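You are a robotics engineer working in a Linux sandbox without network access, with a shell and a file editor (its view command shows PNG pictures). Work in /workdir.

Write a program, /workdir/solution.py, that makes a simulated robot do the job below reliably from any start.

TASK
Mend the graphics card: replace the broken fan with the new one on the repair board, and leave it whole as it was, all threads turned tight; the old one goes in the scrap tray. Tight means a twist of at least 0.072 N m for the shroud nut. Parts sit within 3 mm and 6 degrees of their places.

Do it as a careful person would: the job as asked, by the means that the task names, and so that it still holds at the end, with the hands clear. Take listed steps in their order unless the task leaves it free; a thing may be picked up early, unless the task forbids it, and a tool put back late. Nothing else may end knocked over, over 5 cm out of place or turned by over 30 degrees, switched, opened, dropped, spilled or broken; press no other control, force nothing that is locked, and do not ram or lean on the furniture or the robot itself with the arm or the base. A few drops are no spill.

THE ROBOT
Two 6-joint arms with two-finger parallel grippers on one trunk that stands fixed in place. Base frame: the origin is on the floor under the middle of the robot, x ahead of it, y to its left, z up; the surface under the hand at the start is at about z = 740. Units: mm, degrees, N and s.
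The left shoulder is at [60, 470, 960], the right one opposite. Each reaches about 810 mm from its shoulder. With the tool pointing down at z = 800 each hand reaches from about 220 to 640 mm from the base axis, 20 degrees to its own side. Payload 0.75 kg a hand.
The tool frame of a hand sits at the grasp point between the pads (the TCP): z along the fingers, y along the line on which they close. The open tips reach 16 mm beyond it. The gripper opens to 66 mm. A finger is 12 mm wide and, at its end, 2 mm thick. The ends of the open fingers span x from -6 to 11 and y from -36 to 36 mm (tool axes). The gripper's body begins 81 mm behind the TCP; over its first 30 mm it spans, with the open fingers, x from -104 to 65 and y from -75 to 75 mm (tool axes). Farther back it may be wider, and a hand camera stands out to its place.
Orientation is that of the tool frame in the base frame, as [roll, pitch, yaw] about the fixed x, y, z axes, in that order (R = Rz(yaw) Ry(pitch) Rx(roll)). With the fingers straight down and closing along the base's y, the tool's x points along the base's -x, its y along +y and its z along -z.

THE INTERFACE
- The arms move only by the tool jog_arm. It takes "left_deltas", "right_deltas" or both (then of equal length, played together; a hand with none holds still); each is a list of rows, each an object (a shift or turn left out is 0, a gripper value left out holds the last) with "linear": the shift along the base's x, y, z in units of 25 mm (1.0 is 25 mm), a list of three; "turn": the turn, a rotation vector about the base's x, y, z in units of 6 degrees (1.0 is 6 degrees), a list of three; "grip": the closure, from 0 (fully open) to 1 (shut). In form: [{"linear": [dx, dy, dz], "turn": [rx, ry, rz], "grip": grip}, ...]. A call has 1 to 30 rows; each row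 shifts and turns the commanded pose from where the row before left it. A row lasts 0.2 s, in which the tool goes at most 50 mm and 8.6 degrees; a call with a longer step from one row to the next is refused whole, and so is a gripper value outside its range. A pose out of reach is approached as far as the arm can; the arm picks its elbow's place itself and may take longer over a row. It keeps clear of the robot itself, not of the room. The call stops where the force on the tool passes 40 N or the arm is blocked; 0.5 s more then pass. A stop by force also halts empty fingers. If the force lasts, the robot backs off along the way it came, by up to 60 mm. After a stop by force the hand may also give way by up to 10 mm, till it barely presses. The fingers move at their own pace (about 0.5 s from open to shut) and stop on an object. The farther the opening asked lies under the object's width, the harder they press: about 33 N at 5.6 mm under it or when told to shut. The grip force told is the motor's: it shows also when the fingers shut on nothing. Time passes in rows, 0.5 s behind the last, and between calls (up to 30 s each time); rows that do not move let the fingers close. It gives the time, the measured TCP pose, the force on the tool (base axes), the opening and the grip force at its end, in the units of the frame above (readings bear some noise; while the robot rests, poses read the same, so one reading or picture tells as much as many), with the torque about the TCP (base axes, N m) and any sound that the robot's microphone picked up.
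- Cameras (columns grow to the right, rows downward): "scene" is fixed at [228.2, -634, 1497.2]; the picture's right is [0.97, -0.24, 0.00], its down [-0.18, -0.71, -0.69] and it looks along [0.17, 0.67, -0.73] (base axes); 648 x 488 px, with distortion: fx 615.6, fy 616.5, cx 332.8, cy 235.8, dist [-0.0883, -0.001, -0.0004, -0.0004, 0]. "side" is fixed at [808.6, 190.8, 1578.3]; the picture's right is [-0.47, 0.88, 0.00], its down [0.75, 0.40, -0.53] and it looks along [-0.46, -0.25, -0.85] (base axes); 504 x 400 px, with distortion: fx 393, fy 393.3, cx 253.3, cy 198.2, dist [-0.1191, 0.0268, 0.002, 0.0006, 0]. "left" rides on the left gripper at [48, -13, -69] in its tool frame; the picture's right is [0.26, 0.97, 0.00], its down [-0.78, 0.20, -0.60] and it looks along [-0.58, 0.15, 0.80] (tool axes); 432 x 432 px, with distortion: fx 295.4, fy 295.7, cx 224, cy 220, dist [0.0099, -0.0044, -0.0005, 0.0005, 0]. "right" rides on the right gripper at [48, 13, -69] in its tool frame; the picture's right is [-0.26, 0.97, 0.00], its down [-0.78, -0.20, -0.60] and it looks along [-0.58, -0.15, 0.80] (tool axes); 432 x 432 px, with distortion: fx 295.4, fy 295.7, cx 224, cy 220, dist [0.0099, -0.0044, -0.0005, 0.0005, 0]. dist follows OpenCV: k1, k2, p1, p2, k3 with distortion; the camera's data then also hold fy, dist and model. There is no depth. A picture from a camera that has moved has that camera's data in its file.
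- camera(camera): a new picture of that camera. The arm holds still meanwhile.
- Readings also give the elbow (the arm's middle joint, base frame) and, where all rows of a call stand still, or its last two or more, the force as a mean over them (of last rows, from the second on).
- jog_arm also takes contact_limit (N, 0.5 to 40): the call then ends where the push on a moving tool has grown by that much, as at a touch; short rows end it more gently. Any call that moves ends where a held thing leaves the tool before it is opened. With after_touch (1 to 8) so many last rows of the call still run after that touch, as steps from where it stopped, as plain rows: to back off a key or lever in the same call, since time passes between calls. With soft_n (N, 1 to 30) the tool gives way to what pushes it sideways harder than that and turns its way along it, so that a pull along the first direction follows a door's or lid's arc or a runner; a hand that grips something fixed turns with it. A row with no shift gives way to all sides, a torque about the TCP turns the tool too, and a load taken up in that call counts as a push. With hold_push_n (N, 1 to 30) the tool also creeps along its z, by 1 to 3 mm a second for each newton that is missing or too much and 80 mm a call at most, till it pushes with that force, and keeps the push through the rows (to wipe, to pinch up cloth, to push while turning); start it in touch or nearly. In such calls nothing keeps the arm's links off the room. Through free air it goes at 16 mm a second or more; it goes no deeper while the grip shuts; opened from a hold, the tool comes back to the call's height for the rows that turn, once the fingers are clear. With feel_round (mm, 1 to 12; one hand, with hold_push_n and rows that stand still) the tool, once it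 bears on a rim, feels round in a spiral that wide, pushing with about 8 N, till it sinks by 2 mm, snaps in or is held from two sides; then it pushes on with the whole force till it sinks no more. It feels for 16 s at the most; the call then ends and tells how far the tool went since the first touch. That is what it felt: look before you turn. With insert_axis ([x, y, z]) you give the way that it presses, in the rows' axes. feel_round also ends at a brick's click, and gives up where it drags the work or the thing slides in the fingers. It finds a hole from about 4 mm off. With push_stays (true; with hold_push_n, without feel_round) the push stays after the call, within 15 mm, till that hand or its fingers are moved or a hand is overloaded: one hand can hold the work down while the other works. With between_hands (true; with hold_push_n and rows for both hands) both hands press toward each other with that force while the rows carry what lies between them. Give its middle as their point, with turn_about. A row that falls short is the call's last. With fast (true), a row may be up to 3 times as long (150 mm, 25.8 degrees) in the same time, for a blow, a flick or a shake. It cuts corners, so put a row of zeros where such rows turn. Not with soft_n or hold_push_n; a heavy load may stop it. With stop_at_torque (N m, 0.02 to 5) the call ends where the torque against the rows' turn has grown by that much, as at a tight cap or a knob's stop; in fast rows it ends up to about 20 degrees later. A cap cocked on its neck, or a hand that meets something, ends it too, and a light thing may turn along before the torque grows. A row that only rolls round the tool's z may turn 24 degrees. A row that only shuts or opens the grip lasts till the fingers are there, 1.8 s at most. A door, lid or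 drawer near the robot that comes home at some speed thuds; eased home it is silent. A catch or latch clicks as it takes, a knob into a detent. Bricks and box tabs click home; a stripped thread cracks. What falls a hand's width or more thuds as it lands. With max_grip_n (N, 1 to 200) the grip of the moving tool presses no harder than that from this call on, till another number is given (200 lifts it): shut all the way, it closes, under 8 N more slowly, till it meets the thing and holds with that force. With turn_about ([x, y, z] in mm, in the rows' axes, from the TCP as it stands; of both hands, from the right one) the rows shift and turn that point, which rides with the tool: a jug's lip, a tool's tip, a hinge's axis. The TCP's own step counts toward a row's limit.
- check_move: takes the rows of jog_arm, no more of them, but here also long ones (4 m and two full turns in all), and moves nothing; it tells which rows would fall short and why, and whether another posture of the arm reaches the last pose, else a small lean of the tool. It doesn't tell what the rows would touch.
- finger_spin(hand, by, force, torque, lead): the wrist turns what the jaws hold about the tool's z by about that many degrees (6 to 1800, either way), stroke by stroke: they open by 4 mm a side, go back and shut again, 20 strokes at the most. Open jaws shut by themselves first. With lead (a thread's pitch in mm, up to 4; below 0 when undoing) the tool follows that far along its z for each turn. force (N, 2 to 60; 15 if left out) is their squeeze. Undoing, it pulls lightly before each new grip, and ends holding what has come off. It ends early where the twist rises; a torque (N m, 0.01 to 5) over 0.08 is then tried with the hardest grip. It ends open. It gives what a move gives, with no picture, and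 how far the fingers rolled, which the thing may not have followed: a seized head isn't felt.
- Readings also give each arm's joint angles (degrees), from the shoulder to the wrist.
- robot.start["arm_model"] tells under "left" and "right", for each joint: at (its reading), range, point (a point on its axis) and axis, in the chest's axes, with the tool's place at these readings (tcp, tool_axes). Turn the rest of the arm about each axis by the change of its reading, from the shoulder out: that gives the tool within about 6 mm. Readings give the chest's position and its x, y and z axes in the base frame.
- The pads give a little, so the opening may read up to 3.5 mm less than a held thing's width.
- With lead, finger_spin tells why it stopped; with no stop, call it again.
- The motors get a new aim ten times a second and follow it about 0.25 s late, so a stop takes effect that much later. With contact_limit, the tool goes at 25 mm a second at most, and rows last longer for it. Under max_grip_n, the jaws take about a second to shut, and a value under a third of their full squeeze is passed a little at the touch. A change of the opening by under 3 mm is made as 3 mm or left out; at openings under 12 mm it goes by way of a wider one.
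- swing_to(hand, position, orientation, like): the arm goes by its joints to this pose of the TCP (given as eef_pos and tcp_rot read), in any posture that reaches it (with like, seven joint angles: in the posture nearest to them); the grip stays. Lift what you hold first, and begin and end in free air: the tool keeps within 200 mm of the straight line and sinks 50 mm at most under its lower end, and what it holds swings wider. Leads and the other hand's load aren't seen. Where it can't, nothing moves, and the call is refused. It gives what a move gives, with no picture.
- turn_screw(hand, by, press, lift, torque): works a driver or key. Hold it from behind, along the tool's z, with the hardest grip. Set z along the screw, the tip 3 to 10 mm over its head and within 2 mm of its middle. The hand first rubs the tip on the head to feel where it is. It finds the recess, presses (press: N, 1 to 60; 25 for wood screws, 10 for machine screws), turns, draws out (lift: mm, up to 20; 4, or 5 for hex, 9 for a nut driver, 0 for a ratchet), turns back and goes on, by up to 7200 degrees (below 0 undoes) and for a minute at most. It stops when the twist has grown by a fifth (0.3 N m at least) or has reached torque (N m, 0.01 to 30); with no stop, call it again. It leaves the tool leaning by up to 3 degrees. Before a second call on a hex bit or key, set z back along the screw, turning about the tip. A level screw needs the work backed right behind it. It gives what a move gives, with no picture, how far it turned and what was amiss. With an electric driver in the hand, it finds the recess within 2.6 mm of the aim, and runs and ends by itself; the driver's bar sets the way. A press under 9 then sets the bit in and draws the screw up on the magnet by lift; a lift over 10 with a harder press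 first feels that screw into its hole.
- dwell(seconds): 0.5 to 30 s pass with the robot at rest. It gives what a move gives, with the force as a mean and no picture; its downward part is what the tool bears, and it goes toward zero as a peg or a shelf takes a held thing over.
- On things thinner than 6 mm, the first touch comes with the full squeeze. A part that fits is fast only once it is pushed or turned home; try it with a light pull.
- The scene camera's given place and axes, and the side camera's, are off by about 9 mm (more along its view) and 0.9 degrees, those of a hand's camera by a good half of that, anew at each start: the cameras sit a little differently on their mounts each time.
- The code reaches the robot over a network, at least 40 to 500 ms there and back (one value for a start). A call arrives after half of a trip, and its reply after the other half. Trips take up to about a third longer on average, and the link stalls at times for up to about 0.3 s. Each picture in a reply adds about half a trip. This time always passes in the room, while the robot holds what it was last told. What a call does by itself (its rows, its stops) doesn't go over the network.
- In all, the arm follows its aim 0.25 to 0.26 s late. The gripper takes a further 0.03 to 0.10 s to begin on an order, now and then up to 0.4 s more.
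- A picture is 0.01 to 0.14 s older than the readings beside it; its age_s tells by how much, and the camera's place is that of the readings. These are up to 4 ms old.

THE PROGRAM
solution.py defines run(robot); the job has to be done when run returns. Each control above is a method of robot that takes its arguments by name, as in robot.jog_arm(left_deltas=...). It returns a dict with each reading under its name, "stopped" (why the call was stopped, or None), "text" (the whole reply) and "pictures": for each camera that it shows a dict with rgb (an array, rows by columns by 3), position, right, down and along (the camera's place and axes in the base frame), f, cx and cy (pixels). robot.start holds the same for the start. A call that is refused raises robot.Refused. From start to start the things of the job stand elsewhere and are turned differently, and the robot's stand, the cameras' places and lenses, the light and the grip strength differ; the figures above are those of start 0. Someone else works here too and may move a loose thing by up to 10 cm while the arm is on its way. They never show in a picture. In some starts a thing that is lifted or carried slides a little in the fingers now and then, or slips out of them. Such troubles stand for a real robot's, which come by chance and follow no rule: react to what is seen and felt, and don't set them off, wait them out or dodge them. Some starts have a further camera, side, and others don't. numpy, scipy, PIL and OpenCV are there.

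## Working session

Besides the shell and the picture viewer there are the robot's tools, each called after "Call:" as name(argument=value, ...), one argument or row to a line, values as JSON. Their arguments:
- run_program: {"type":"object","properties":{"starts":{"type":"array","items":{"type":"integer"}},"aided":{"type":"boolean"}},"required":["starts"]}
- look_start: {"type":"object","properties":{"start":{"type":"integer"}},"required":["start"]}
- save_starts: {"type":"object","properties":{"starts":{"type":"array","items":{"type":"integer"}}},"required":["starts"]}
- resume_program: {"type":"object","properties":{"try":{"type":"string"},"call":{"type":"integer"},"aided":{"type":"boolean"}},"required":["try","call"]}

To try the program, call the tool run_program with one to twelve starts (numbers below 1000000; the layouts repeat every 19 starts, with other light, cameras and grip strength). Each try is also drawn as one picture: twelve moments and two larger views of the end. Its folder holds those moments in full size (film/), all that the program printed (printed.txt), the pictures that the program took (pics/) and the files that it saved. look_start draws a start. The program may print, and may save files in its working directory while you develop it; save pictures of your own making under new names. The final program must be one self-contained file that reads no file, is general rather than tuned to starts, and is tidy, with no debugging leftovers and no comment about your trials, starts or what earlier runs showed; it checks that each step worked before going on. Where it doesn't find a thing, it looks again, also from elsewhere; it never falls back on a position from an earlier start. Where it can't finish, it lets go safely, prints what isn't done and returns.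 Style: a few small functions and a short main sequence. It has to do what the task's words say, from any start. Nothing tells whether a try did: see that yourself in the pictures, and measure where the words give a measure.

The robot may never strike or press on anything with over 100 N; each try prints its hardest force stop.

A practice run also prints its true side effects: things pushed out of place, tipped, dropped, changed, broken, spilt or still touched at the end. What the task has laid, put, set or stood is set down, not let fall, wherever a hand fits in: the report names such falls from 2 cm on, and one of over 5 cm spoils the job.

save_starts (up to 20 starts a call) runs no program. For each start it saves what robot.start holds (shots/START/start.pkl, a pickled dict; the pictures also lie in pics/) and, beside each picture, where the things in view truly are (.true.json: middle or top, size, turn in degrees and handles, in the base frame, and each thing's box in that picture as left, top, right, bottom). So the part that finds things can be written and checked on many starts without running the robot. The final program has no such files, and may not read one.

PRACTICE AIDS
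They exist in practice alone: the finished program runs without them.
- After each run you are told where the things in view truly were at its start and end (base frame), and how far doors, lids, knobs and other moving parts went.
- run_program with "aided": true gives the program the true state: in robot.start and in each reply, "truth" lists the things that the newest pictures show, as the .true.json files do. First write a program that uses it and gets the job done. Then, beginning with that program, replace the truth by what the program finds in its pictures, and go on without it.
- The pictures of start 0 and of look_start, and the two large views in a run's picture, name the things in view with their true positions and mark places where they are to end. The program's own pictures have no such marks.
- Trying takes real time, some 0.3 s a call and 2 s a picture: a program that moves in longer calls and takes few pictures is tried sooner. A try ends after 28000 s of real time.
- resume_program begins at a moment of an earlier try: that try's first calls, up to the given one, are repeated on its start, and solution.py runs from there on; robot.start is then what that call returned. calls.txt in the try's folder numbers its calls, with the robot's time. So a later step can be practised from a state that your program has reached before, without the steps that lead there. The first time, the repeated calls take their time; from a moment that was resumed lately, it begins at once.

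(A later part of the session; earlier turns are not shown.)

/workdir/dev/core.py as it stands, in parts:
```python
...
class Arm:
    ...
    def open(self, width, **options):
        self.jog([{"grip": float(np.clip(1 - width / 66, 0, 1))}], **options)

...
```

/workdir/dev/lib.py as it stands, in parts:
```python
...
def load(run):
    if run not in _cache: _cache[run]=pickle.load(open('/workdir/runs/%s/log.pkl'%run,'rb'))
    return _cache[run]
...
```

```bash
cd /workdir && cat dev/exp1.py dev/exp2.py dev/exp3.py dev/lib.py dev/show.py dev/mont.py dev/t7.py dev/t9.py; ls runs; ls runs/016*| head -50
```

```text
def shroud_shape(eye):
    o=np.vstack([rectangle(29.05,78.1,41,4)]+[ring((0,s*31,41),22.85,-1) for s in (-1,1)])
    return [("red",o[~facing(o,eye)])]
def run(robot):
    C=np.array([t['centre'] for t in robot.start['truth'] if t['name']=='fan shroud'][0]);C[2]=748
    L,R=[Arm(robot,s,np.r_[-C,0]) for s in ('left','right')]
    R.swing(downward((-30,-250,200)))
    for A,sg in ((L,1),(R,-1)):
        A.swing(downward((-30,sg*150,150))); m=A.mount; print('calib',A.calibrate(),gap(A.mount,m))
        A.go(downward((0,sg*40,150)),5); A.locate(A.picture(),shroud_shape,True)
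        A.go(downward((0,sg*69,110),-90*sg),2); A.locate(A.picture(),shroud_shape)
        A.open(28)
        A.go(downward((0,sg*69,85),-90*sg),1); A.locate(A.picture(),shroud_shape)
        A.go(downward((0,sg*69,63),-90*sg),1,step=4); A.locate(A.picture(),shroud_shape)
        for k in range(7):
            A.open(28); A.jog(A.lean_on(0)); A.roll(sg*A.q[5]+165); h=heading(A.tool)
            A.go(downward((0,sg*69,63+0.7*k),h),0.9)
            A.open(0,max_grip_n=20)
            if not 11<A.width<18: return
            A.jog(A.lean_on(-1.5))
            A.roll(-330)
        st(A,'turned'); A.go(raised(A.tool,16),2,3); st(A,'off')
        A.go(downward((0,sg*69,85),-90*sg),2); A.locate(A.picture(),shroud_shape)
        A.go(downward((0,sg*100,85),-90*sg),2); A.picture()
        A.go(downward((0,sg*130,75),-90*sg),2); A.picture()
        A.go(downward((0,sg*130,26),-90*sg),1,8); A.picture(); st(A,'above')
        A.steer(downward((0,sg*130,19),-90*sg),2,False); st(A,'down')
        A.open(28); st(A,'open'); A.picture()
        A.go(downward((0,sg*130,60),-90*sg),3,8); A.picture(); st(A,'left')
        A.go(downward((-30,sg*250,200)),5)
    checkpoint('nuts off')
    A=L;sg=1
    A.open(66)
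    A.go(downward((0,0,90),-90),2); A.locate(A.picture(),shroud_shape)
    A.go(downward((0,0,65),-90),1); A.locate(A.picture(),shroud_shape)
    A.go(downward((0,0,47),-90),step=4); A.locate(A.picture(),shroud_shape)
    A.open(0,max_grip_n=20); st(A,'grip','fan shroud'); A.picture()
    if A.width<54: return
    A.go(downward((0,0,72),-90),1.5,step=2); A.picture(); st(A,'up','fan shroud')
    A.go(downward((0,0,85),-90),2,step=4); A.picture()
    A.go(downward((90,0,85),-90),2); A.picture()
    A.go(downward((90,0,23),-90),1,step=8); st(A,'above','fan shroud')
    A.steer(downward((90,0,16),-90),2,False); st(A,'down','fan shroud')
    A.open(66)
    A.go(downward((90,0,70),-90),2,step=6); A.picture(); st(A,'left','fan shroud')
    checkpoint('shroud off')
    for p,y in (((0,69,110),-90),((0,31,110),-90),((0,31,70),0),((0,0,110),0),((0,69,80),0),((0,31,70),80),((0,31,62),-90)):
        A.go(downward(p,y),2); A.picture()
    checkpoint('over fan')
def run(robot):
    L,R,_=restore(robot,'013_start9','over fan')
    A=L; name='broken fan'
    pass
    A.go(downward((0,31,44),-90),step=4); A.picture()
    A.open(0,max_grip_n=20); st(A,'grip',name); A.picture()
    for z in (47,50,53,58):
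        A.steer(downward((0,31,z),-90),1.5,False); st(A,'up',name)
    A.picture()
    A.go(downward((0,31,80),-90),1.5,step=4); A.picture(); st(A,'up',name)
    A.go(downward((-80,31,80),-90),2); A.picture()
    A.go(downward((-80,31,23),-90),1,step=8); st(A,'above',name); A.picture()
    A.steer(downward((-80,31,16),-90),2,False); st(A,'down',name)
    A.open(66)
    A.go(downward((-80,31,70),-90),2,step=6); A.picture(); st(A,'left',name)
    checkpoint('fan off')
    for p,y in (((0,31,110),-90),((0,31,70),0),((0,0,90),0),((0,31,70),80),((0,31,62),-90),((0,0,80),-90)):
        A.go(downward(p,y),2); A.picture()
    for p,y in (((0,200,160),-90),((0,240,160),0)):
        A.go(downward(p,y),2); A.picture()
    print(robot.last.get('truth'))
    checkpoint('seen')

def things():
    W=[ring((0,y,12),22)[:,:3] for y in (-31,31)]
    return (Thing('card',card_shape,(82,190,49),360),Thing('shroud',shroud_shape,(58,156,13),180,windows=W),Thing('good fan',fan_shape,(50,50,12),90),Thing('new fan',fan_shape,(50,50,12),90),
        Thing('nut a',nut_shape,(16,16,20),1,6,0.58),Thing('nut b',nut_shape,(16,16,20),1,6,0.58))
def pick(A,th):
    A.open(min(66,th.size[0]+12))
    for h,w,step in ((70,3,30),(25,1.5,10),(0,1,5)):
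        A.go(raised(th.pose@A.grip(th),h),w,step)
        th.pose,s=th.refit(A.picture(),A.view,th.pose,(3,3,1.5,.5,.5,3))
    A.open(0,max_grip_n=20)
    A.load,A.grasp=th,inv(A.tool)@th.pose; st(A,'grip')
    A.look()
    A.bring(raised(th.pose,15),3,4); A.look(); st(A,'lifted')
    A.bring(raised(th.pose,57),3,10); A.look()
def seat(A,goal,rise,marks):
    A.bring(raised(goal,max(57-goal[2,3],rise+6)),2); A.look(marks); st(A,'over')
    for k in range(4):
        A.bring(raised(goal,rise+4),1.2,5); A.look(marks)
        A.bring(raised(goal,rise+2),0.5,2); st(A,'hover')
        A.steer(raised(goal,-3)@inv(A.grasp),1.5,False); st(A,'down'); A.look(marks); st(A,'seen')
        if (A.tool@A.grasp)[2,3]<goal[2,3]+1.5: return True
def leave(A,marks):
    th=A.load; th.pose=A.tool@A.grasp; A.lean_on(0); A.open(min(66,th.size[0]+12)); A.load=None
    A.go(raised(A.tool,30),3,6); p=A.picture(); th.pose,s=th.refit(p,A.view,th.pose,(1.5,1.5,1.5,2,2,2)); st(A,'left',th.name)
    A.go(raised(A.tool,30),3,10)
def run(robot):
    card,shroud,good,new,na,nb=things()
    L,R,_=restore(robot,'015_start9','seen')
    card.pose=np.eye(4); good.pose=flat((0,-31,26)); new.pose=flat((19.5,216,0),17); shroud.pose=flat((90,-1,0)); na.pose=flat((2,129,0)); nb.pose=flat((0,-131,0))
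    A=L
    pick(A,new); checkpoint('fan held')
    if not seat(A,flat((0,31,26)),5.5,[card,good]): return
    leave(A,[card,good]); checkpoint('fan in')
    pick(A,shroud); checkpoint('shroud held')
    if not seat(A,flat((0,0,28)),10.5,[card,good,new]): return
    leave(A,[card]); shroud.pose=flat((0,0,28)); checkpoint('shroud on')
    pick(A,na); checkpoint('nut held')
    seat(A,flat((0,69,46)),3.5,[shroud]); checkpoint('nut on')
import pickle, sys, os
exec(open('/workdir/dev/core.py').read())
np.set_printoptions(precision=2, suppress=True, linewidth=200)
_cache={}
def load(run):
    if run not in _cache: _cache[run]=pickle.load(open('/workdir/runs/%s/log.pkl'%run,'rb'))
    return _cache[run]
def shot(run,n):
    LOG,STATE=load(run); s=[x for x in STATE if x['n']==n][0]
    p=Picture(LOG[n][2]['pictures'][s['side']])
    for b in finger_bodies(s['width']): p.hide(inv(s['mount']),b)
    p.s=s; p.T=s.get('located',s['tool']); p.view=inv(p.T@s['mount']); p.truth=LOG[n][2].get('truth'); p.name='%s/%d'%(run[:3],n)
    return p
def rect(p,view,z,x0,x1,y0,y1,sc=8,grid=10):
    xs=np.arange(x0,x1,1/sc); ys=np.arange(y1,y0,-1/sc); X,Y=np.meshgrid(xs,ys)
    px=p.project(carry(view,np.c_[X.ravel(),Y.ravel(),np.full(X.size,z)])).astype(np.float32).reshape(*X.shape,2)
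    im=cv2.remap(p.rgb,px[...,0],px[...,1],cv2.INTER_CUBIC); im=(255*(im/255.)**0.7).astype(np.uint8); o=im.copy()
    if grid:
        for x in range(int(np.ceil(x0/grid))*grid,int(x1),grid):
            cv2.line(o,(int((x-x0)*sc),0),(int((x-x0)*sc),o.shape[0]),(255,0,255),1); cv2.putText(im,str(x),(int((x-x0)*sc)+2,12),0,0.4,(255,0,255))
        for y in range(int(np.ceil(y0/grid))*grid,int(y1),grid):
            cv2.line(o,(0,int((y1-y)*sc)),(o.shape[1],int((y1-y)*sc)),(255,0,255),1); cv2.putText(im,str(y),(2,int((y1-y)*sc)-2),0,0.4,(255,0,255))
    return cv2.addWeighted(im,0.65,o,0.35,0)
def overlay(p,items,sc=3,reach=2.5,gamma=0.7):
    im=cv2.resize((255*(p.rgb/255.)**gamma).astype(np.uint8),None,fx=sc,fy=sc,interpolation=cv2.INTER_CUBIC)
    for view,shape in items:
        f=p.match(view,shape,reach); m=p.miss(view,f); px=p.project(carry(view,f[:,:3]))
        for (u,v),e in zip((px+0.5)*sc-0.5,m):
            cv2.circle(im,(int(round(u)),int(round(v))),1 if sc<3 else 2,(0,255,0) if abs(e)<1 else (255,0,0) if np.isnan(e) else (255,255,0),-1)
    cv2.putText(im,getattr(p,'name',''),(4,14),0,0.5,(255,0,255))
    return im
def save(ims,out='a.png',cols=3):
    h=max(i.shape[0] for i in ims); w=max(i.shape[1] for i in ims); W=np.zeros((h*((len(ims)+cols-1)//cols),w*min(cols,len(ims)),3),np.uint8)
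    for k,i in enumerate(ims): W[(k//cols)*h:(k//cols)*h+i.shape[0],(k%cols)*w:(k%cols)*w+i.shape[1]]=i
    cv2.imwrite(out,W[:,:,::-1])
exec(open('/workdir/dev/lib.py').read())
SH={'shroud':shroud_shape,'card':card_shape,'tray':tray_shape,'scrap tray':tray_shape}
def shp(n): return SH.get(n) or (nut_shape if 'nut' in n else fan_shape)
run=[d for d in sorted(os.listdir('runs')) if d.startswith(sys.argv[1])][0]; ims=[]
sc=int(os.environ.get('SC',2))
for n in sys.argv[2:]:
    p=shot(run,int(n)); s=p.s; items=[(V,shp(nm)) for nm,V,_ in s['fits'][-1:]]
    items+=[(p.view@s['things'][m],shp(m)) for m in s.get('marks',[])]
    ims.append(overlay(p,items,sc,gamma=0.8))
    if sc==2 and len(sys.argv)>6: ims[-1]=cv2.resize(ims[-1],(648,648),interpolation=cv2.INTER_AREA)
save(ims,'a.png',3 if len(ims)>4 else 2)
import sys,glob
from PIL import Image, ImageDraw
def mont(files,out,cols=3,scale=1.5):
    ims=[Image.open(f).convert('RGB') for f in files]
    w=int(max(i.size[0] for i in ims)*scale);h=int(max(i.size[1] for i in ims)*scale)
    W=Image.new('RGB',(w*cols,h*((len(ims)+cols-1)//cols)))
    for i,(im,f) in enumerate(zip(ims,files)):
        im=im.resize((int(im.size[0]*scale),int(im.size[1]*scale)),Image.BICUBIC)
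        ImageDraw.Draw(im).text((3,3),f.split('/')[-1],fill=(255,0,255))
        W.paste(im,((i%cols)*w,(i//cols)*h))
    W.save(out)
if __name__=='__main__':
    mont(sys.argv[4:],sys.argv[1],int(sys.argv[2]),float(sys.argv[3]))
import sys; sys.path.insert(0,'/workdir/dev')
from plot import *
import pickle
exec(open('/workdir/dev/core.py').read())
np.set_printoptions(precision=2, suppress=True, linewidth=220)
o=pickle.load(open('/workdir/runs/008_start9/fr.pkl','rb'))
LOG,STATE=pickle.load(open('/workdir/runs/008_start9/log.pkl','rb'))
class Rb: start=LOG[0][2]
A=Arm(Rb,'left',np.zeros(4))
n,qc,b,a,qb,qa=[np.array([x[i] for x in o]) for i in range(6)]
a=(a+qa)/2;b=(b+qb)/2
lead=qc-a; dq=a-b; dc=np.r_[np.zeros((1,6)),np.diff(qc,axis=0)]
res=np.full_like(lead,np.nan)
for j in range(6):
    m=np.abs(dq[:,j])>0.15
    X=np.c_[np.ones(len(n)),np.sign(dq[:,j])]
    c=np.linalg.lstsq(X[m],lead[m,j],rcond=None)[0]; r=lead[:,j]-X@c; res[m,j]=r[m]
    X2=np.c_[X,dc]; c2=np.linalg.lstsq(X2[m],lead[m,j],rcond=None)[0]
    X3=np.c_[X,qc-qc.mean(0)]; c3=np.linalg.lstsq(X3[m],lead[m,j],rcond=None)[0]
    print(j,m.sum(),'c,d',c,'sd',r[m].std().round(2),'| steps',c2,(lead[:,j]-X2@c2)[m].std().round(2),'| pos',c3,(lead[:,j]-X3@c3)[m].std().round(2))
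C=np.array([[np.nanmean(res[:,i]*res[:,j])/np.nanstd(res[:,i])/np.nanstd(res[:,j]) for i in range(6)] for j in range(6)]);print(C)
# periodicity
P=np.array([np.r_[A.chain(q)[0][:3,3],gap(A.chain(q)[0],A.chain(qc.mean(0))[0])[3:]] for q in qc])
for nm,V,per in (('cart',P[:,:3],np.arange(0.8,12,0.01)),('rot',P[:,3:],np.arange(0.1,1.5,0.002)),('joint',qc,np.arange(0.05,1.5,0.001))):
  for v in range(V.shape[1]):
    best=[]
    for j in range(6):
        m=np.isfinite(res[:,j]); s=np.abs(np.exp(2j*np.pi*V[m,v][None]/per[:,None])@res[m,j])/np.sqrt((res[m,j]**2).sum())
        best.append('%.1f@%.2f'%(s.max(),per[s.argmax()]))
    print(nm,v,best)
print('-----')
lb=qc-b; pl=np.r_[lead[:1],lead[:-1]]; pdc=np.r_[dc[:1],dc[:-1]]
for j in range(6):
    m=np.abs(dq[:,j])>0.15
    X=np.c_[np.ones(len(n)),np.sign(dq[:,j])]
    for nm,Z in (('prevlead',pl),('both',np.c_[pl,dc]),('prevstep',np.c_[pdc,dc])):
        X2=np.c_[X,Z]; c2=np.linalg.lstsq(X2[m],lead[m,j],rcond=None)[0]
        print(j,nm,c2,(lead[:,j]-X2@c2)[m].std().round(2))
print([np.round(np.nanmean(res[1:,j]*res[:-1,j])/np.nanvar(res[:,j]),2) for j in range(6)])
J=A.chain(qc.mean(0))[1]
ok=np.isfinite(res).sum(1)>=6
print(np.c_[np.nan_to_num(res)[ok]@J.T,dc[ok]@J.T])
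grid([scatter([(np.arange(len(n))[np.isfinite(res[:,j])],res[np.isfinite(res[:,j]),j])],'res %d'%j,lines=True) for j in range(6)],3)
W=np.array([np.r_[x[6],x[7]] for x in o])
tau=np.array([np.r_[np.degrees(A.chain(q)[1][:3])/1000,A.chain(q)[1][3:]].T@w for q,w in zip(a,W)])
ims=[]
for j in range(6):
    g=[dq[:,j]>0.15,dq[:,j]<-0.15,np.abs(dq[:,j])<=0.15]
    ims.append(scatter([(lead[m,j],tau[m,j]) for m in g],'joint %d torque vs lead'%j))
grid(ims,3)
tau=[]
Lw=norm(A.tcp[:3,3]-A.points[4]); print('Lw',Lw, A.points, A.tcp)
for q,w in zip(a,W):
    T,J=A.chain(q); r=-T[:3,2]*Lw
    Jw=np.degrees(J[:3])+np.cross(J[3:].T,r).T
    tau.append(np.r_[(Jw.T@w[:3])[:3]/1000,(J[3:].T@w[3:])[3:]])
tau=np.array(tau)
ims=[]
for j in range(6):
    g=[dq[:,j]>0.15,dq[:,j]<-0.15,np.abs(dq[:,j])<=0.15]
    ims.append(scatter([(lead[m,j],tau[m,j]) for m in g],'joint %d torque vs lead'%j))
grid(ims,3)
print('=====')
big=np.abs(dc)>0.7*dc.std(0)*1.4
dev=np.zeros_like(lead)
for j in range(6):
    t=tau[:,j] if j in (1,2,3,4) else np.clip(-dq[:,j]/0.15,-1,1)
    m=big[:,j]; X=np.c_[np.ones(len(n)),t]; c=np.linalg.lstsq(X[m],lead[m,j],rcond=None)[0]
    dev[:,j]=-(lead[:,j]-X@c); print(j,c,dev[:,j].std())
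D=dev@J.T; S=dc@J.T
print('sd',D.std(0)); print(np.corrcoef(np.c_[D,S].T)[:6])
ims=[scatter([(D[n==k,0],D[n==k,1]) for k in (1,4)],'dev xy'),scatter([(D[n==k,0],D[n==k,2]) for k in (1,4)],'dev xz'),scatter([(D[n==k,3],D[n==k,4]) for k in (1,4)],'dev rx ry')]
ims+=[scatter([(S[n==k,i],D[n==k,i]) for k in (1,4)],'dev vs step %d'%i) for i in range(6)]
grid(ims,3)
import sys; sys.path.insert(0,'/workdir/dev')
from plot import *
import pickle
exec(open('/workdir/dev/core.py').read())
np.set_printoptions(precision=2, suppress=True, linewidth=220)
o=pickle.load(open('/workdir/runs/009_start9/fr.pkl','rb'))
LOG,STATE=pickle.load(open('/workdir/runs/009_start9/log.pkl','rb'))
class Rb: start=LOG[0][2]
A=Arm(Rb,'left',np.zeros(4))
n,qc,b,a,qb,qa=[np.array([x[i] for x in o]) for i in range(6)]
a=(a+qa)/2;b=(b+qb)/2;lead=qc-a;dq=a-b
W=np.array([np.r_[x[6],x[7]] for x in o]);tau=[]
for q,w in zip(a,W):
    T,J=A.chain(q); r=-T[:3,2]*199.7
    Jw=np.degrees(J[:3])+np.cross(J[3:].T,r).T
    tau.append(np.r_[(Jw.T@w[:3])[:3]/1000,(J[3:].T@w[3:])[3:]])
tau=np.array(tau)
ims=[]
for k in (2,0):
  m=n==k
  for j in range(6):
    g=[dq[:,j]>0.1,dq[:,j]<-0.1,np.abs(dq[:,j])<=0.1]
    ims.append(scatter([(lead[m&x,j],tau[m&x,j]) for x in g],('linear' if k else 'swing')+' joint %d torque vs lead'%j,size=(420,300)))
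grid(ims,3)
ims=[]
for k in (2,0):
    m=n==k; dev=np.zeros((m.sum(),6))
    for j,(tf,d) in enumerate(((0,.13),(1.75,.78),(1.0,.37),(.09,.14),(.21,.15),(0,.08))):
        t=tau[m,j]/tf if tf else np.clip(-dq[m,j]/0.15,-1,1)
        dev[:,j]=-(lead[m,j]+d*t)
    dev-=dev.mean(0)
    D=dev@J.T; print(k,'joint sd',dev.std(0),'cart sd',D.std(0))
    Ts=[A.chain(q)[0] for q in qc[m]]
    P=np.array([np.r_[T[:3,3],Rotation.from_matrix(T[:3,:3]).as_euler('xyz',degrees=True)%[360,1e9,360]] for T in Ts]); P[:,4]=(P[:,4]+180)%1e9-180
    P[:,4]=[Rotation.from_matrix(T[:3,:3]).as_euler('xyz',degrees=True)[1] for T in Ts]
    Dt=np.c_[D[:,:3],D[:,4],-D[:,3],D[:,5]]
    S=np.r_[P[:1]*0,np.diff(P,axis=0)]
    for nm,V in (('abs',P),('step',S)):
      for v in range(6 if k==0 else 3):
        per=1/np.arange(0.1,1.5,0.001) if v<3 else 1/np.arange(0.5,8,0.005)
        s=np.abs(np.exp(2j*np.pi*V[:,v][None]/per[:,None])@Dt[:,v])/np.sqrt((Dt[:,v]**2).sum())
        print(nm,v,'%.1f@%.2f'%(s.max(),per[s.argmax()]),end=' | ')
      print()
    ims+=[scatter([(S[:,v],Dt[:,v])],'%s dev vs step %d'%('linear' if k else 'swing',v),size=(520,330)) for v in range(6 if k==0 else 3)]
grid(ims,3)
002_start5
003_start5
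004_start11
005_start9
006_start9
007_start9
008_start9
009_start9
010_start9
011_start9
012_start9
013_start9
014_start9
015_start9
016_start9
017_start9
018_start9
calls.txt
film
film.png
gos.pkl
log.pkl
n333.png
n335.png
n337.png
n339.png
n341.png
n343.png
n346.png
n350.png
n360.png
n363.png
n369.png
n373.png
n377.png
n379.png
n381.png
n383.png
n385.png
n387.png
n391.png
n394.png
n404.png
n408.png
n413.png
n415.png
n418.png
n420.png
n422.png
n424.png
n426.png
n429.png
n439.png
pics
printed.txt
snap.pkl
solution.py
```

View /workdir/start0/pics/000_scene.png

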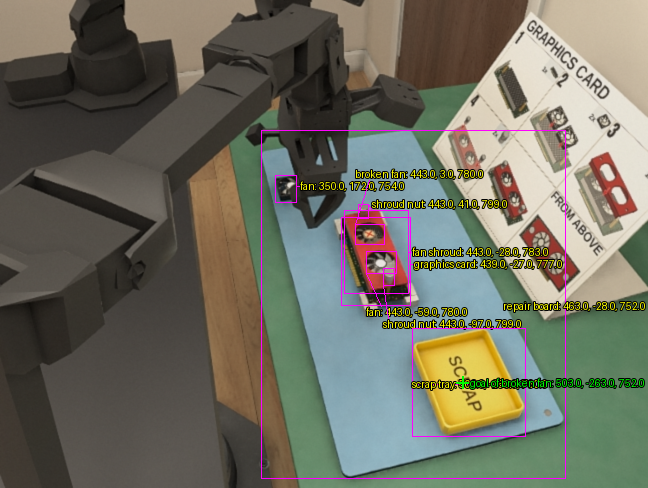

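```bash
cd /workdir && python3 dev/mont.py a.png 3 1.2 runs/016_start9/n333.png runs/016_start9/n341.png runs/016_start9/n363.png runs/016_start9/n383.png runs/016_start9/n408.png runs/016_start9/n420.png runs/016_start9/n426.png runs/016_start9/n439.png start0/pics/000_right.png; cat runs/016_start9/printed.txt | cut -c1-220 | head -120; python3 - <<'E'
import json,glob
for n in range(19):
    t=json.load(open('/workdir/shots/%d/pics/000_scene.true.json'%n))
    t=t if isinstance(t,list) else t.get('things',t)
    print(n,[(x['name'][:6],[int(v) for v in x['centre']],int(x.get('yaw',0))) for x in t if 'centre' in x and x['name'] in('fan','fan shroud','scrap tray','broken fan')])
E
```

```text
  refit new fan # 333 1.00 by [ 0.67  0.51  1.07  0.26 -0.    0.16] at [ 19.99 216.69   1.07]
  refit new fan # 335 0.99 by [-0.57 -0.21 -0.39  0.19  0.09 -0.05] at [ 19.51 216.32   0.68]
  refit new fan # 337 0.97 by [ 0.31 -0.14 -0.16 -0.03 -0.03  0.13] at [ 19.84 216.28   0.52]
grip # 338 load [ 19.84 216.28   0.52   0.41   0.12  17.24] roll 34.3 w 49.0 F [-1.6, 1.5, 3.0] 0.04 [(363, 237, 754, -73, 0), (344, -9, 780, -90, 0)]
  refit new fan # 339 0.98 by [-1.63 -0.24 -0.58 -0.19 -0.07 -0.14]
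  refit new fan # 341 0.95 by [-0.03  0.05  0.06  0.08 -0.    0.14]
lifted # 341 load [ 21.48 214.79  16.89   0.23   0.1   17.07] roll 34.8 w 49.0 F [-0.4, 1.0, -6.3] -0.09 [(367, 237, 770, -73, 0), (344, -9, 780, -90, 0)]
  refit new fan # 343 0.95 by [ 0.01 -0.05 -0.05 -0.07  0.01 -0.07]
CHECKPOINT fan held # 343 t None
  refit new fan # 346 0.87 by [ 0.01 -0.02 -0.04 -0.11  0.15 -0.06]
  locate left # 346 True 123 0.85 1 jump [-0.26 -0.1  -0.54 -0.14  0.    0.36]
over # 346 load [-0.07 30.23 57.41 -0.43  0.26  0.18] roll 33.5 w 49.0 F [-5.6, 7.9, 0.6] -0.02 [(343, 52, 812, -90, 0), (344, -9, 780, -90, 0)]
  refit new fan # 350 0.74 by [-0.01 -0.06  0.02 -0.25  0.03 -0.02]
  locate left # 350 True 179 0.85 1 jump [-0.34  0.4   0.12 -0.09  0.02 -0.02]
  go left [ 0.01 31.67 52.01] (0.5, 2) calls 8 miss [-1.08  1.21 -0.9   0.22  0.23 -0.03] # 358
hover # 358 load [ 1.15 29.72 34.41 -0.22 -0.23  0.03] roll 33.0 w 49.0 F [2.0, -2.5, 1.9] -0.01 [(345, 52, 789, -90, 0), (344, -9, 780, -90, 0)]
down # 359 load [ 1.96 28.97 31.21 -0.51 -0.34  0.06] roll 33.1 w 49.0 F [-4.7, 7.9, 13.1] 0.02 [(345, 51, 786, -90, 0), (344, -9, 780, -90, 0)]
  refit new fan # 360 0.71 by [-0.04  0.03  0.16  0.14  0.32 -0.01]
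  locate left # 360 True 181 0.87 1 jump [-0.09 -0.1   0.31 -0.04 -0.02 -0.01]
seen # 360 load [ 1.84 28.88 31.68 -0.42 -0.04  0.04] roll 33.1 w 49.0 F [-4.7, 7.9, 13.1] 0.02 [(345, 51, 786, -90, 0), (344, -9, 780, -90, 0)]
  refit new fan # 363 0.74 by [-0.02  0.07  0.09  0.07  0.06  0.05]
  locate left # 363 True 183 0.87 1 jump [-0.11  0.05 -0.26  0.04  0.03  0.  ]
hover # 367 load [ 0.12 31.38 33.26  0.19 -0.05 -0.13] roll 32.9 w 49.0 F [3.7, -5.7, -3.1] 0.0 [(344, 53, 788, -90, 0), (344, -9, 780, -90, 0)]
down # 368 load [ 0.53 30.34 25.47 -0.18 -0.27  0.03] roll 32.8 w 49.0 F [0.1, 0.3, 11.1] 0.02 [(344, 52, 780, -90, 0), (344, -10, 780, -90, 0)]
  refit new fan # 369 0.74 by [-0.03  0.    0.13  0.04  0.26  0.06]
  locate left # 369 True 178 0.86 1 jump [ 0.09 -0.08  0.28 -0.05 -0.02  0.02]
seen # 369 load [ 0.6  30.25 25.88 -0.2  -0.04  0.11] roll 32.8 w 49.0 F [0.1, 0.3, 11.1] 0.02 [(344, 52, 780, -90, 0), (344, -10, 780, -90, 0)]
  refit new fan # 373 0.80 by [-0.26 -0.08  0.29  0.04 -0.09  0.07] at [ 0.34 30.17 26.17]
left # 373 tool [ 0.59 31.32 74.3 ] roll 32.7 w 61.9 F [0.2, -0.5, -5.2] 0.0 [(344, 52, 780, -90, 0), (344, -10, 780, -90, 0)]
CHECKPOINT fan in # 374 t 594.4
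  refit shroud # 377 1.00 by [-0.69  1.31 -1.08 -0.17  0.09  0.08] at [89.31  0.31 -1.08]
  refit shroud # 379 1.00 by [ 0.84 -0.43  0.62 -0.12  0.07 -0.04] at [90.14 -0.12 -0.46]
  refit shroud # 381 1.00 by [-0.01  0.35  0.01 -0.03  0.01  0.02] at [90.13  0.24 -0.45]
grip # 382 load [90.13  0.24 -0.45 -0.31  0.18  0.06] roll 38.8 w 57.4 F [9.0, -11.3, 8.0] 0.02 [(432, 20, 755, -90, 0)]
  refit shroud # 383 1.00 by [-0.75 -0.3  -0.13 -0.04 -0.18  0.21]
  refit shroud # 385 1.00 by [-0.02  0.06  0.06  0.12  0.05  0.01]
lifted # 385 load [89.33  1.48 10.52 -0.07  0.46  0.12] roll 39.1 w 57.4 F [1.1, -1.0, -5.4] 0.0 [(432, 22, 765, -90, 0)]
  refit shroud # 387 1.00 by [-0.01  0.04  0.02 -0.02  0.01 -0.01]
CHECKPOINT shroud held # 387 t None
  refit shroud # 391 1.00 by [ 0.01 -0.01 -0.01  0.03  0.02  0.02]
  locate left # 391 True 138 0.74 1 jump [-0.56 -0.26 -0.42  0.11  0.06  0.1 ]
over # 391 load [-1.17  1.6  54.77  0.37  0.34  0.34] roll 31.4 w 57.4 F [-1.5, 3.6, -2.0] -0.01 [(342, 23, 810, -90, 0)]
  refit shroud # 394 1.00 by [ 0.   -0.02 -0.   -0.   -0.03 -0.  ]
  locate left # 394 True 129 0.83 1 jump [ 0.24 -0.    0.07  0.   -0.02  0.07]
  go left [-0.04  0.06 58.5 ] (0.5, 2) calls 8 miss [ 0.45  0.22  0.17  0.02  0.04 -0.1 ] # 402
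hover # 402 load [-0.43 -0.22 40.33 -0.02 -0.04  0.1 ] roll 31.5 w 57.4 F [3.6, -6.8, -0.4] 0.06 [(343, 22, 796, -90, 0)]
down # 403 load [ 0.16 -0.74 27.08 -0.22  0.03 -0.13] roll 31.9 w 57.4 F [0.7, -0.8, 11.0] -0.03 [(344, 21, 782, -90, 0)]
  refit shroud # 404 0.99 by [-0.01 -0.04  0.11 -0.02 -0.05 -0.02]
  locate left # 404 True 85 1.00 1 jump [ 0.2   0.11  0.16  0.05  0.   -0.03]
seen # 404 load [ 0.35 -0.66 27.35 -0.19 -0.02 -0.18] roll 31.9 w 57.4 F [0.7, -0.8, 11.0] -0.03 [(344, 21, 783, -90, 0)]
  refit shroud # 408 0.99 by [0.33 0.33 0.12 0.09 0.2  0.11] at [ 0.68 -0.33 27.46]
left # 408 tool [ 0.92 -1.25 77.76] roll 32.1 w 66.1 F [0.3, -1.0, -5.8] 0.0 [(344, 21, 783, -90, 0)]
CHECKPOINT shroud on # 409 t 638.3
  refit nut a # 413 0.70 by [-1.61 -0.42  0.5  -0.02 -0.01 -0.  ] at [  0.39 128.58   0.5 ]
  refit nut a # 415 0.69 by [ 0.06  0.81  0.15 -0.03 -0.01 -0.  ] at [  0.45 129.38   0.65]
  refit nut a # 418 0.70 by [-0.17  0.15  0.02 -0.    0.01 -0.  ] at [  0.28 129.53   0.67]
grip # 419 load [  0.28 129.53   0.67  -0.06  -0.01  -0.  ] roll 40.6 w 14.4 F [5.5, -7.1, -0.1] 0.05 [(347, 151, 759, -134, 1), (343, -110, 758, -61, 0)]
  refit nut a # 420 0.56 by [ 1.39 -0.17  0.9   0.02  0.77  0.  ]
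  refit nut a # 422 0.55 by [ 0.17 -0.03  0.36 -0.69 -0.01  0.  ]
lifted # 422 load [ -0.09 128.27  18.6   -1.01  -0.31   0.07] roll 39.3 w 14.4 F [6.6, -5.7, -6.0] 0.04 [(345, 150, 776, -134, 2), (343, -110, 758, -61, 0)]
  refit nut a # 424 0.38 by [ 0.18  0.11 -0.32  0.53 -0.05  0.  ]
CHECKPOINT nut held # 424 t None
  refit nut a # 426 0.59 by [ 0.25  0.31  0.01  0.75 -0.32 -0.  ]
  locate left # 426 True 64 1.00 1 jump [ 0.48  0.37  0.13  0.06 -0.01  0.08]
over # 426 load [-1.04 69.86 57.69  1.1  -0.   -0.5 ] roll 35.3 w 14.4 F [-4.7, 7.1, 0.2] -0.03 [(343, 91, 815, -135, 1), (343, -110, 758, -61, 0)]
  refit nut a # 429 0.56 by [-0.04 -0.01 -0.01  0.21 -0.22 -0.  ]
  locate left # 429 True 64 1.00 1 jump [-0.27 -0.13  0.03 -0.03 -0.01  0.02]
  go left [-0.22 68.51 75.32] (0.5, 2) calls 8 miss [-0.9   1.32 -1.84  0.02  0.16  0.02] # 437
hover # 437 load [ 0.97 67.67 53.34 -0.02 -0.16 -0.02] roll 35.8 w 14.4 F [-3.8, 5.8, -1.4] -0.01 [(345, 89, 811, -135, 1), (343, -110, 758, -61, 0)]
down # 438 load [-0.39 68.82 44.87 -0.2  -0.09  0.04] roll 35.9 w 14.4 F [-0.1, 1.3, 12.4] 0.03 [(343, 91, 803, -134, 0), (343, -110, 758, -61, 0)]
  refit nut a # 439 0.51 by [-0.05  0.22 -0.06  1.17  0.11  0.  ]
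  locate left # 439 True 62 1.00 1 jump [-0.42  0.36  0.04  0.04  0.02  0.06]
seen # 439 load [-0.87 69.43 44.86  1.01  0.05  0.11] roll 35.9 w 14.4 F [-0.1, 1.3, 12.4] 0.03 [(343, 91, 803, -134, 0), (343, -110, 758, -61, 0)]
CHECKPOINT nut on # 439 t None
real 175 cpu 5.0
0 [('fan sh', [443, -28, 783], -90), ('fan', [350, 172, 754], 0), ('fan', [443, -59, 780], -90), ('broken', [443, 3, 780], -90), ('scrap ', [503, -263, 760], -90)]
1 [('fan sh', [393, -28, 783], -90), ('fan', [314, 160, 754], 169), ('fan', [393, -59, 780], -90), ('broken', [393, 3, 780], -90), ('scrap ', [453, -263, 760], -90)]
2 [('fan sh', [343, -128, 783], -90), ('fan', [296, 137, 754], -26), ('fan', [343, -159, 780], -90), ('broken', [343, -97, 780], -90), ('scrap ', [403, -363, 760], -90)]
3 [('fan sh', [443, -28, 783], -90), ('fan', [371, 229, 754], -86), ('fan', [443, -59, 780], -90), ('broken', [443, 3, 780], -90), ('scrap ', [503, -263, 760], -90)]
4 [('fan sh', [393, 72, 783], -90), ('fan', [391, 295, 754], 53), ('fan', [393, 41, 780], -90), ('broken', [393, 103, 780], -90), ('scrap ', [453, -163, 760], -90)]
5 [('fan sh', [393, 22, 783], -90), ('fan', [391, 253, 754], 130), ('fan', [393, -9, 780], -90), ('broken', [393, 53, 780], -90), ('scrap ', [453, -213, 760], -90)]
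6 [('fan sh', [393, -78, 783], -90), ('fan', [419, 149, 754], 145), ('fan', [393, -109, 780], -90), ('broken', [393, -47, 780], -90), ('scrap ', [453, -313, 760], -90)]
7 [('fan sh', [393, 72, 783], -90), ('fan', [348, 295, 754], -71), ('fan', [393, 41, 780], -90), ('broken', [393, 103, 780], -90), ('scrap ', [453, -163, 760], -90)]
8 [('fan sh', [343, -128, 783], -90), ('fan', [292, 160, 754], -15), ('fan', [343, -159, 780], -90), ('broken', [343, -97, 780], -90), ('scrap ', [403, -363, 760], -90)]
9 [('fan sh', [343, 22, 783], -90), ('fan', [365, 238, 754], -73), ('fan', [343, -9, 780], -90), ('broken', [343, 53, 780], -90), ('scrap ', [403, -213, 760], -90)]
10 [('fan sh', [393, 22, 783], -90), ('fan', [453, 255, 754], -89), ('fan', [393, -9, 780], -90), ('broken', [393, 53, 780], -90), ('scrap ', [453, -213, 760], -90)]
11 [('fan sh', [293, -28, 783], -90), ('fan', [336, 174, 754], -84), ('fan', [293, -59, 780], -90), ('broken', [293, 3, 780], -90), ('scrap ', [353, -263, 760], -90)]
12 [('fan sh', [393, -28, 783], -90), ('fan', [330, 203, 754], 46), ('fan', [393, -59, 780], -90), ('broken', [393, 3, 780], -90), ('scrap ', [453, -263, 760], -90)]
13 [('fan sh', [393, -78, 783], -90), ('fan', [460, 139, 754], 105), ('fan', [393, -109, 780], -90), ('broken', [393, -47, 780], -90), ('scrap ', [453, -313, 760], -90)]
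14 [('fan sh', [393, 22, 783], -90), ('fan', [312, 219, 754], -142), ('fan', [393, -9, 780], -90), ('broken', [393, 53, 780], -90), ('scrap ', [453, -213, 760], -90)]
15 [('fan sh', [343, 22, 783], -90), ('fan', [379, 263, 754], -80), ('fan', [343, -9, 780], -90), ('broken', [343, 53, 780], -90), ('scrap ', [403, -213, 760], -90)]
16 [('fan sh', [393, -28, 783], -90), ('fan', [324, 187, 754], -175), ('fan', [393, -59, 780], -90), ('broken', [393, 3, 780], -90), ('scrap ', [453, -263, 760], -90)]
17 [('fan sh', [343, 22, 783], -90), ('fan', [297, 249, 754], 96), ('fan', [343, -9, 780], -90), ('broken', [343, 53, 780], -90), ('scrap ', [403, -213, 760], -90)]
18 [('fan sh', [393, 72, 783], -90), ('fan', [398, 269, 754], -97), ('fan', [393, 41, 780], -90), ('broken', [393, 103, 780], -90), ('scrap ', [453, -163, 760], -90)]
```

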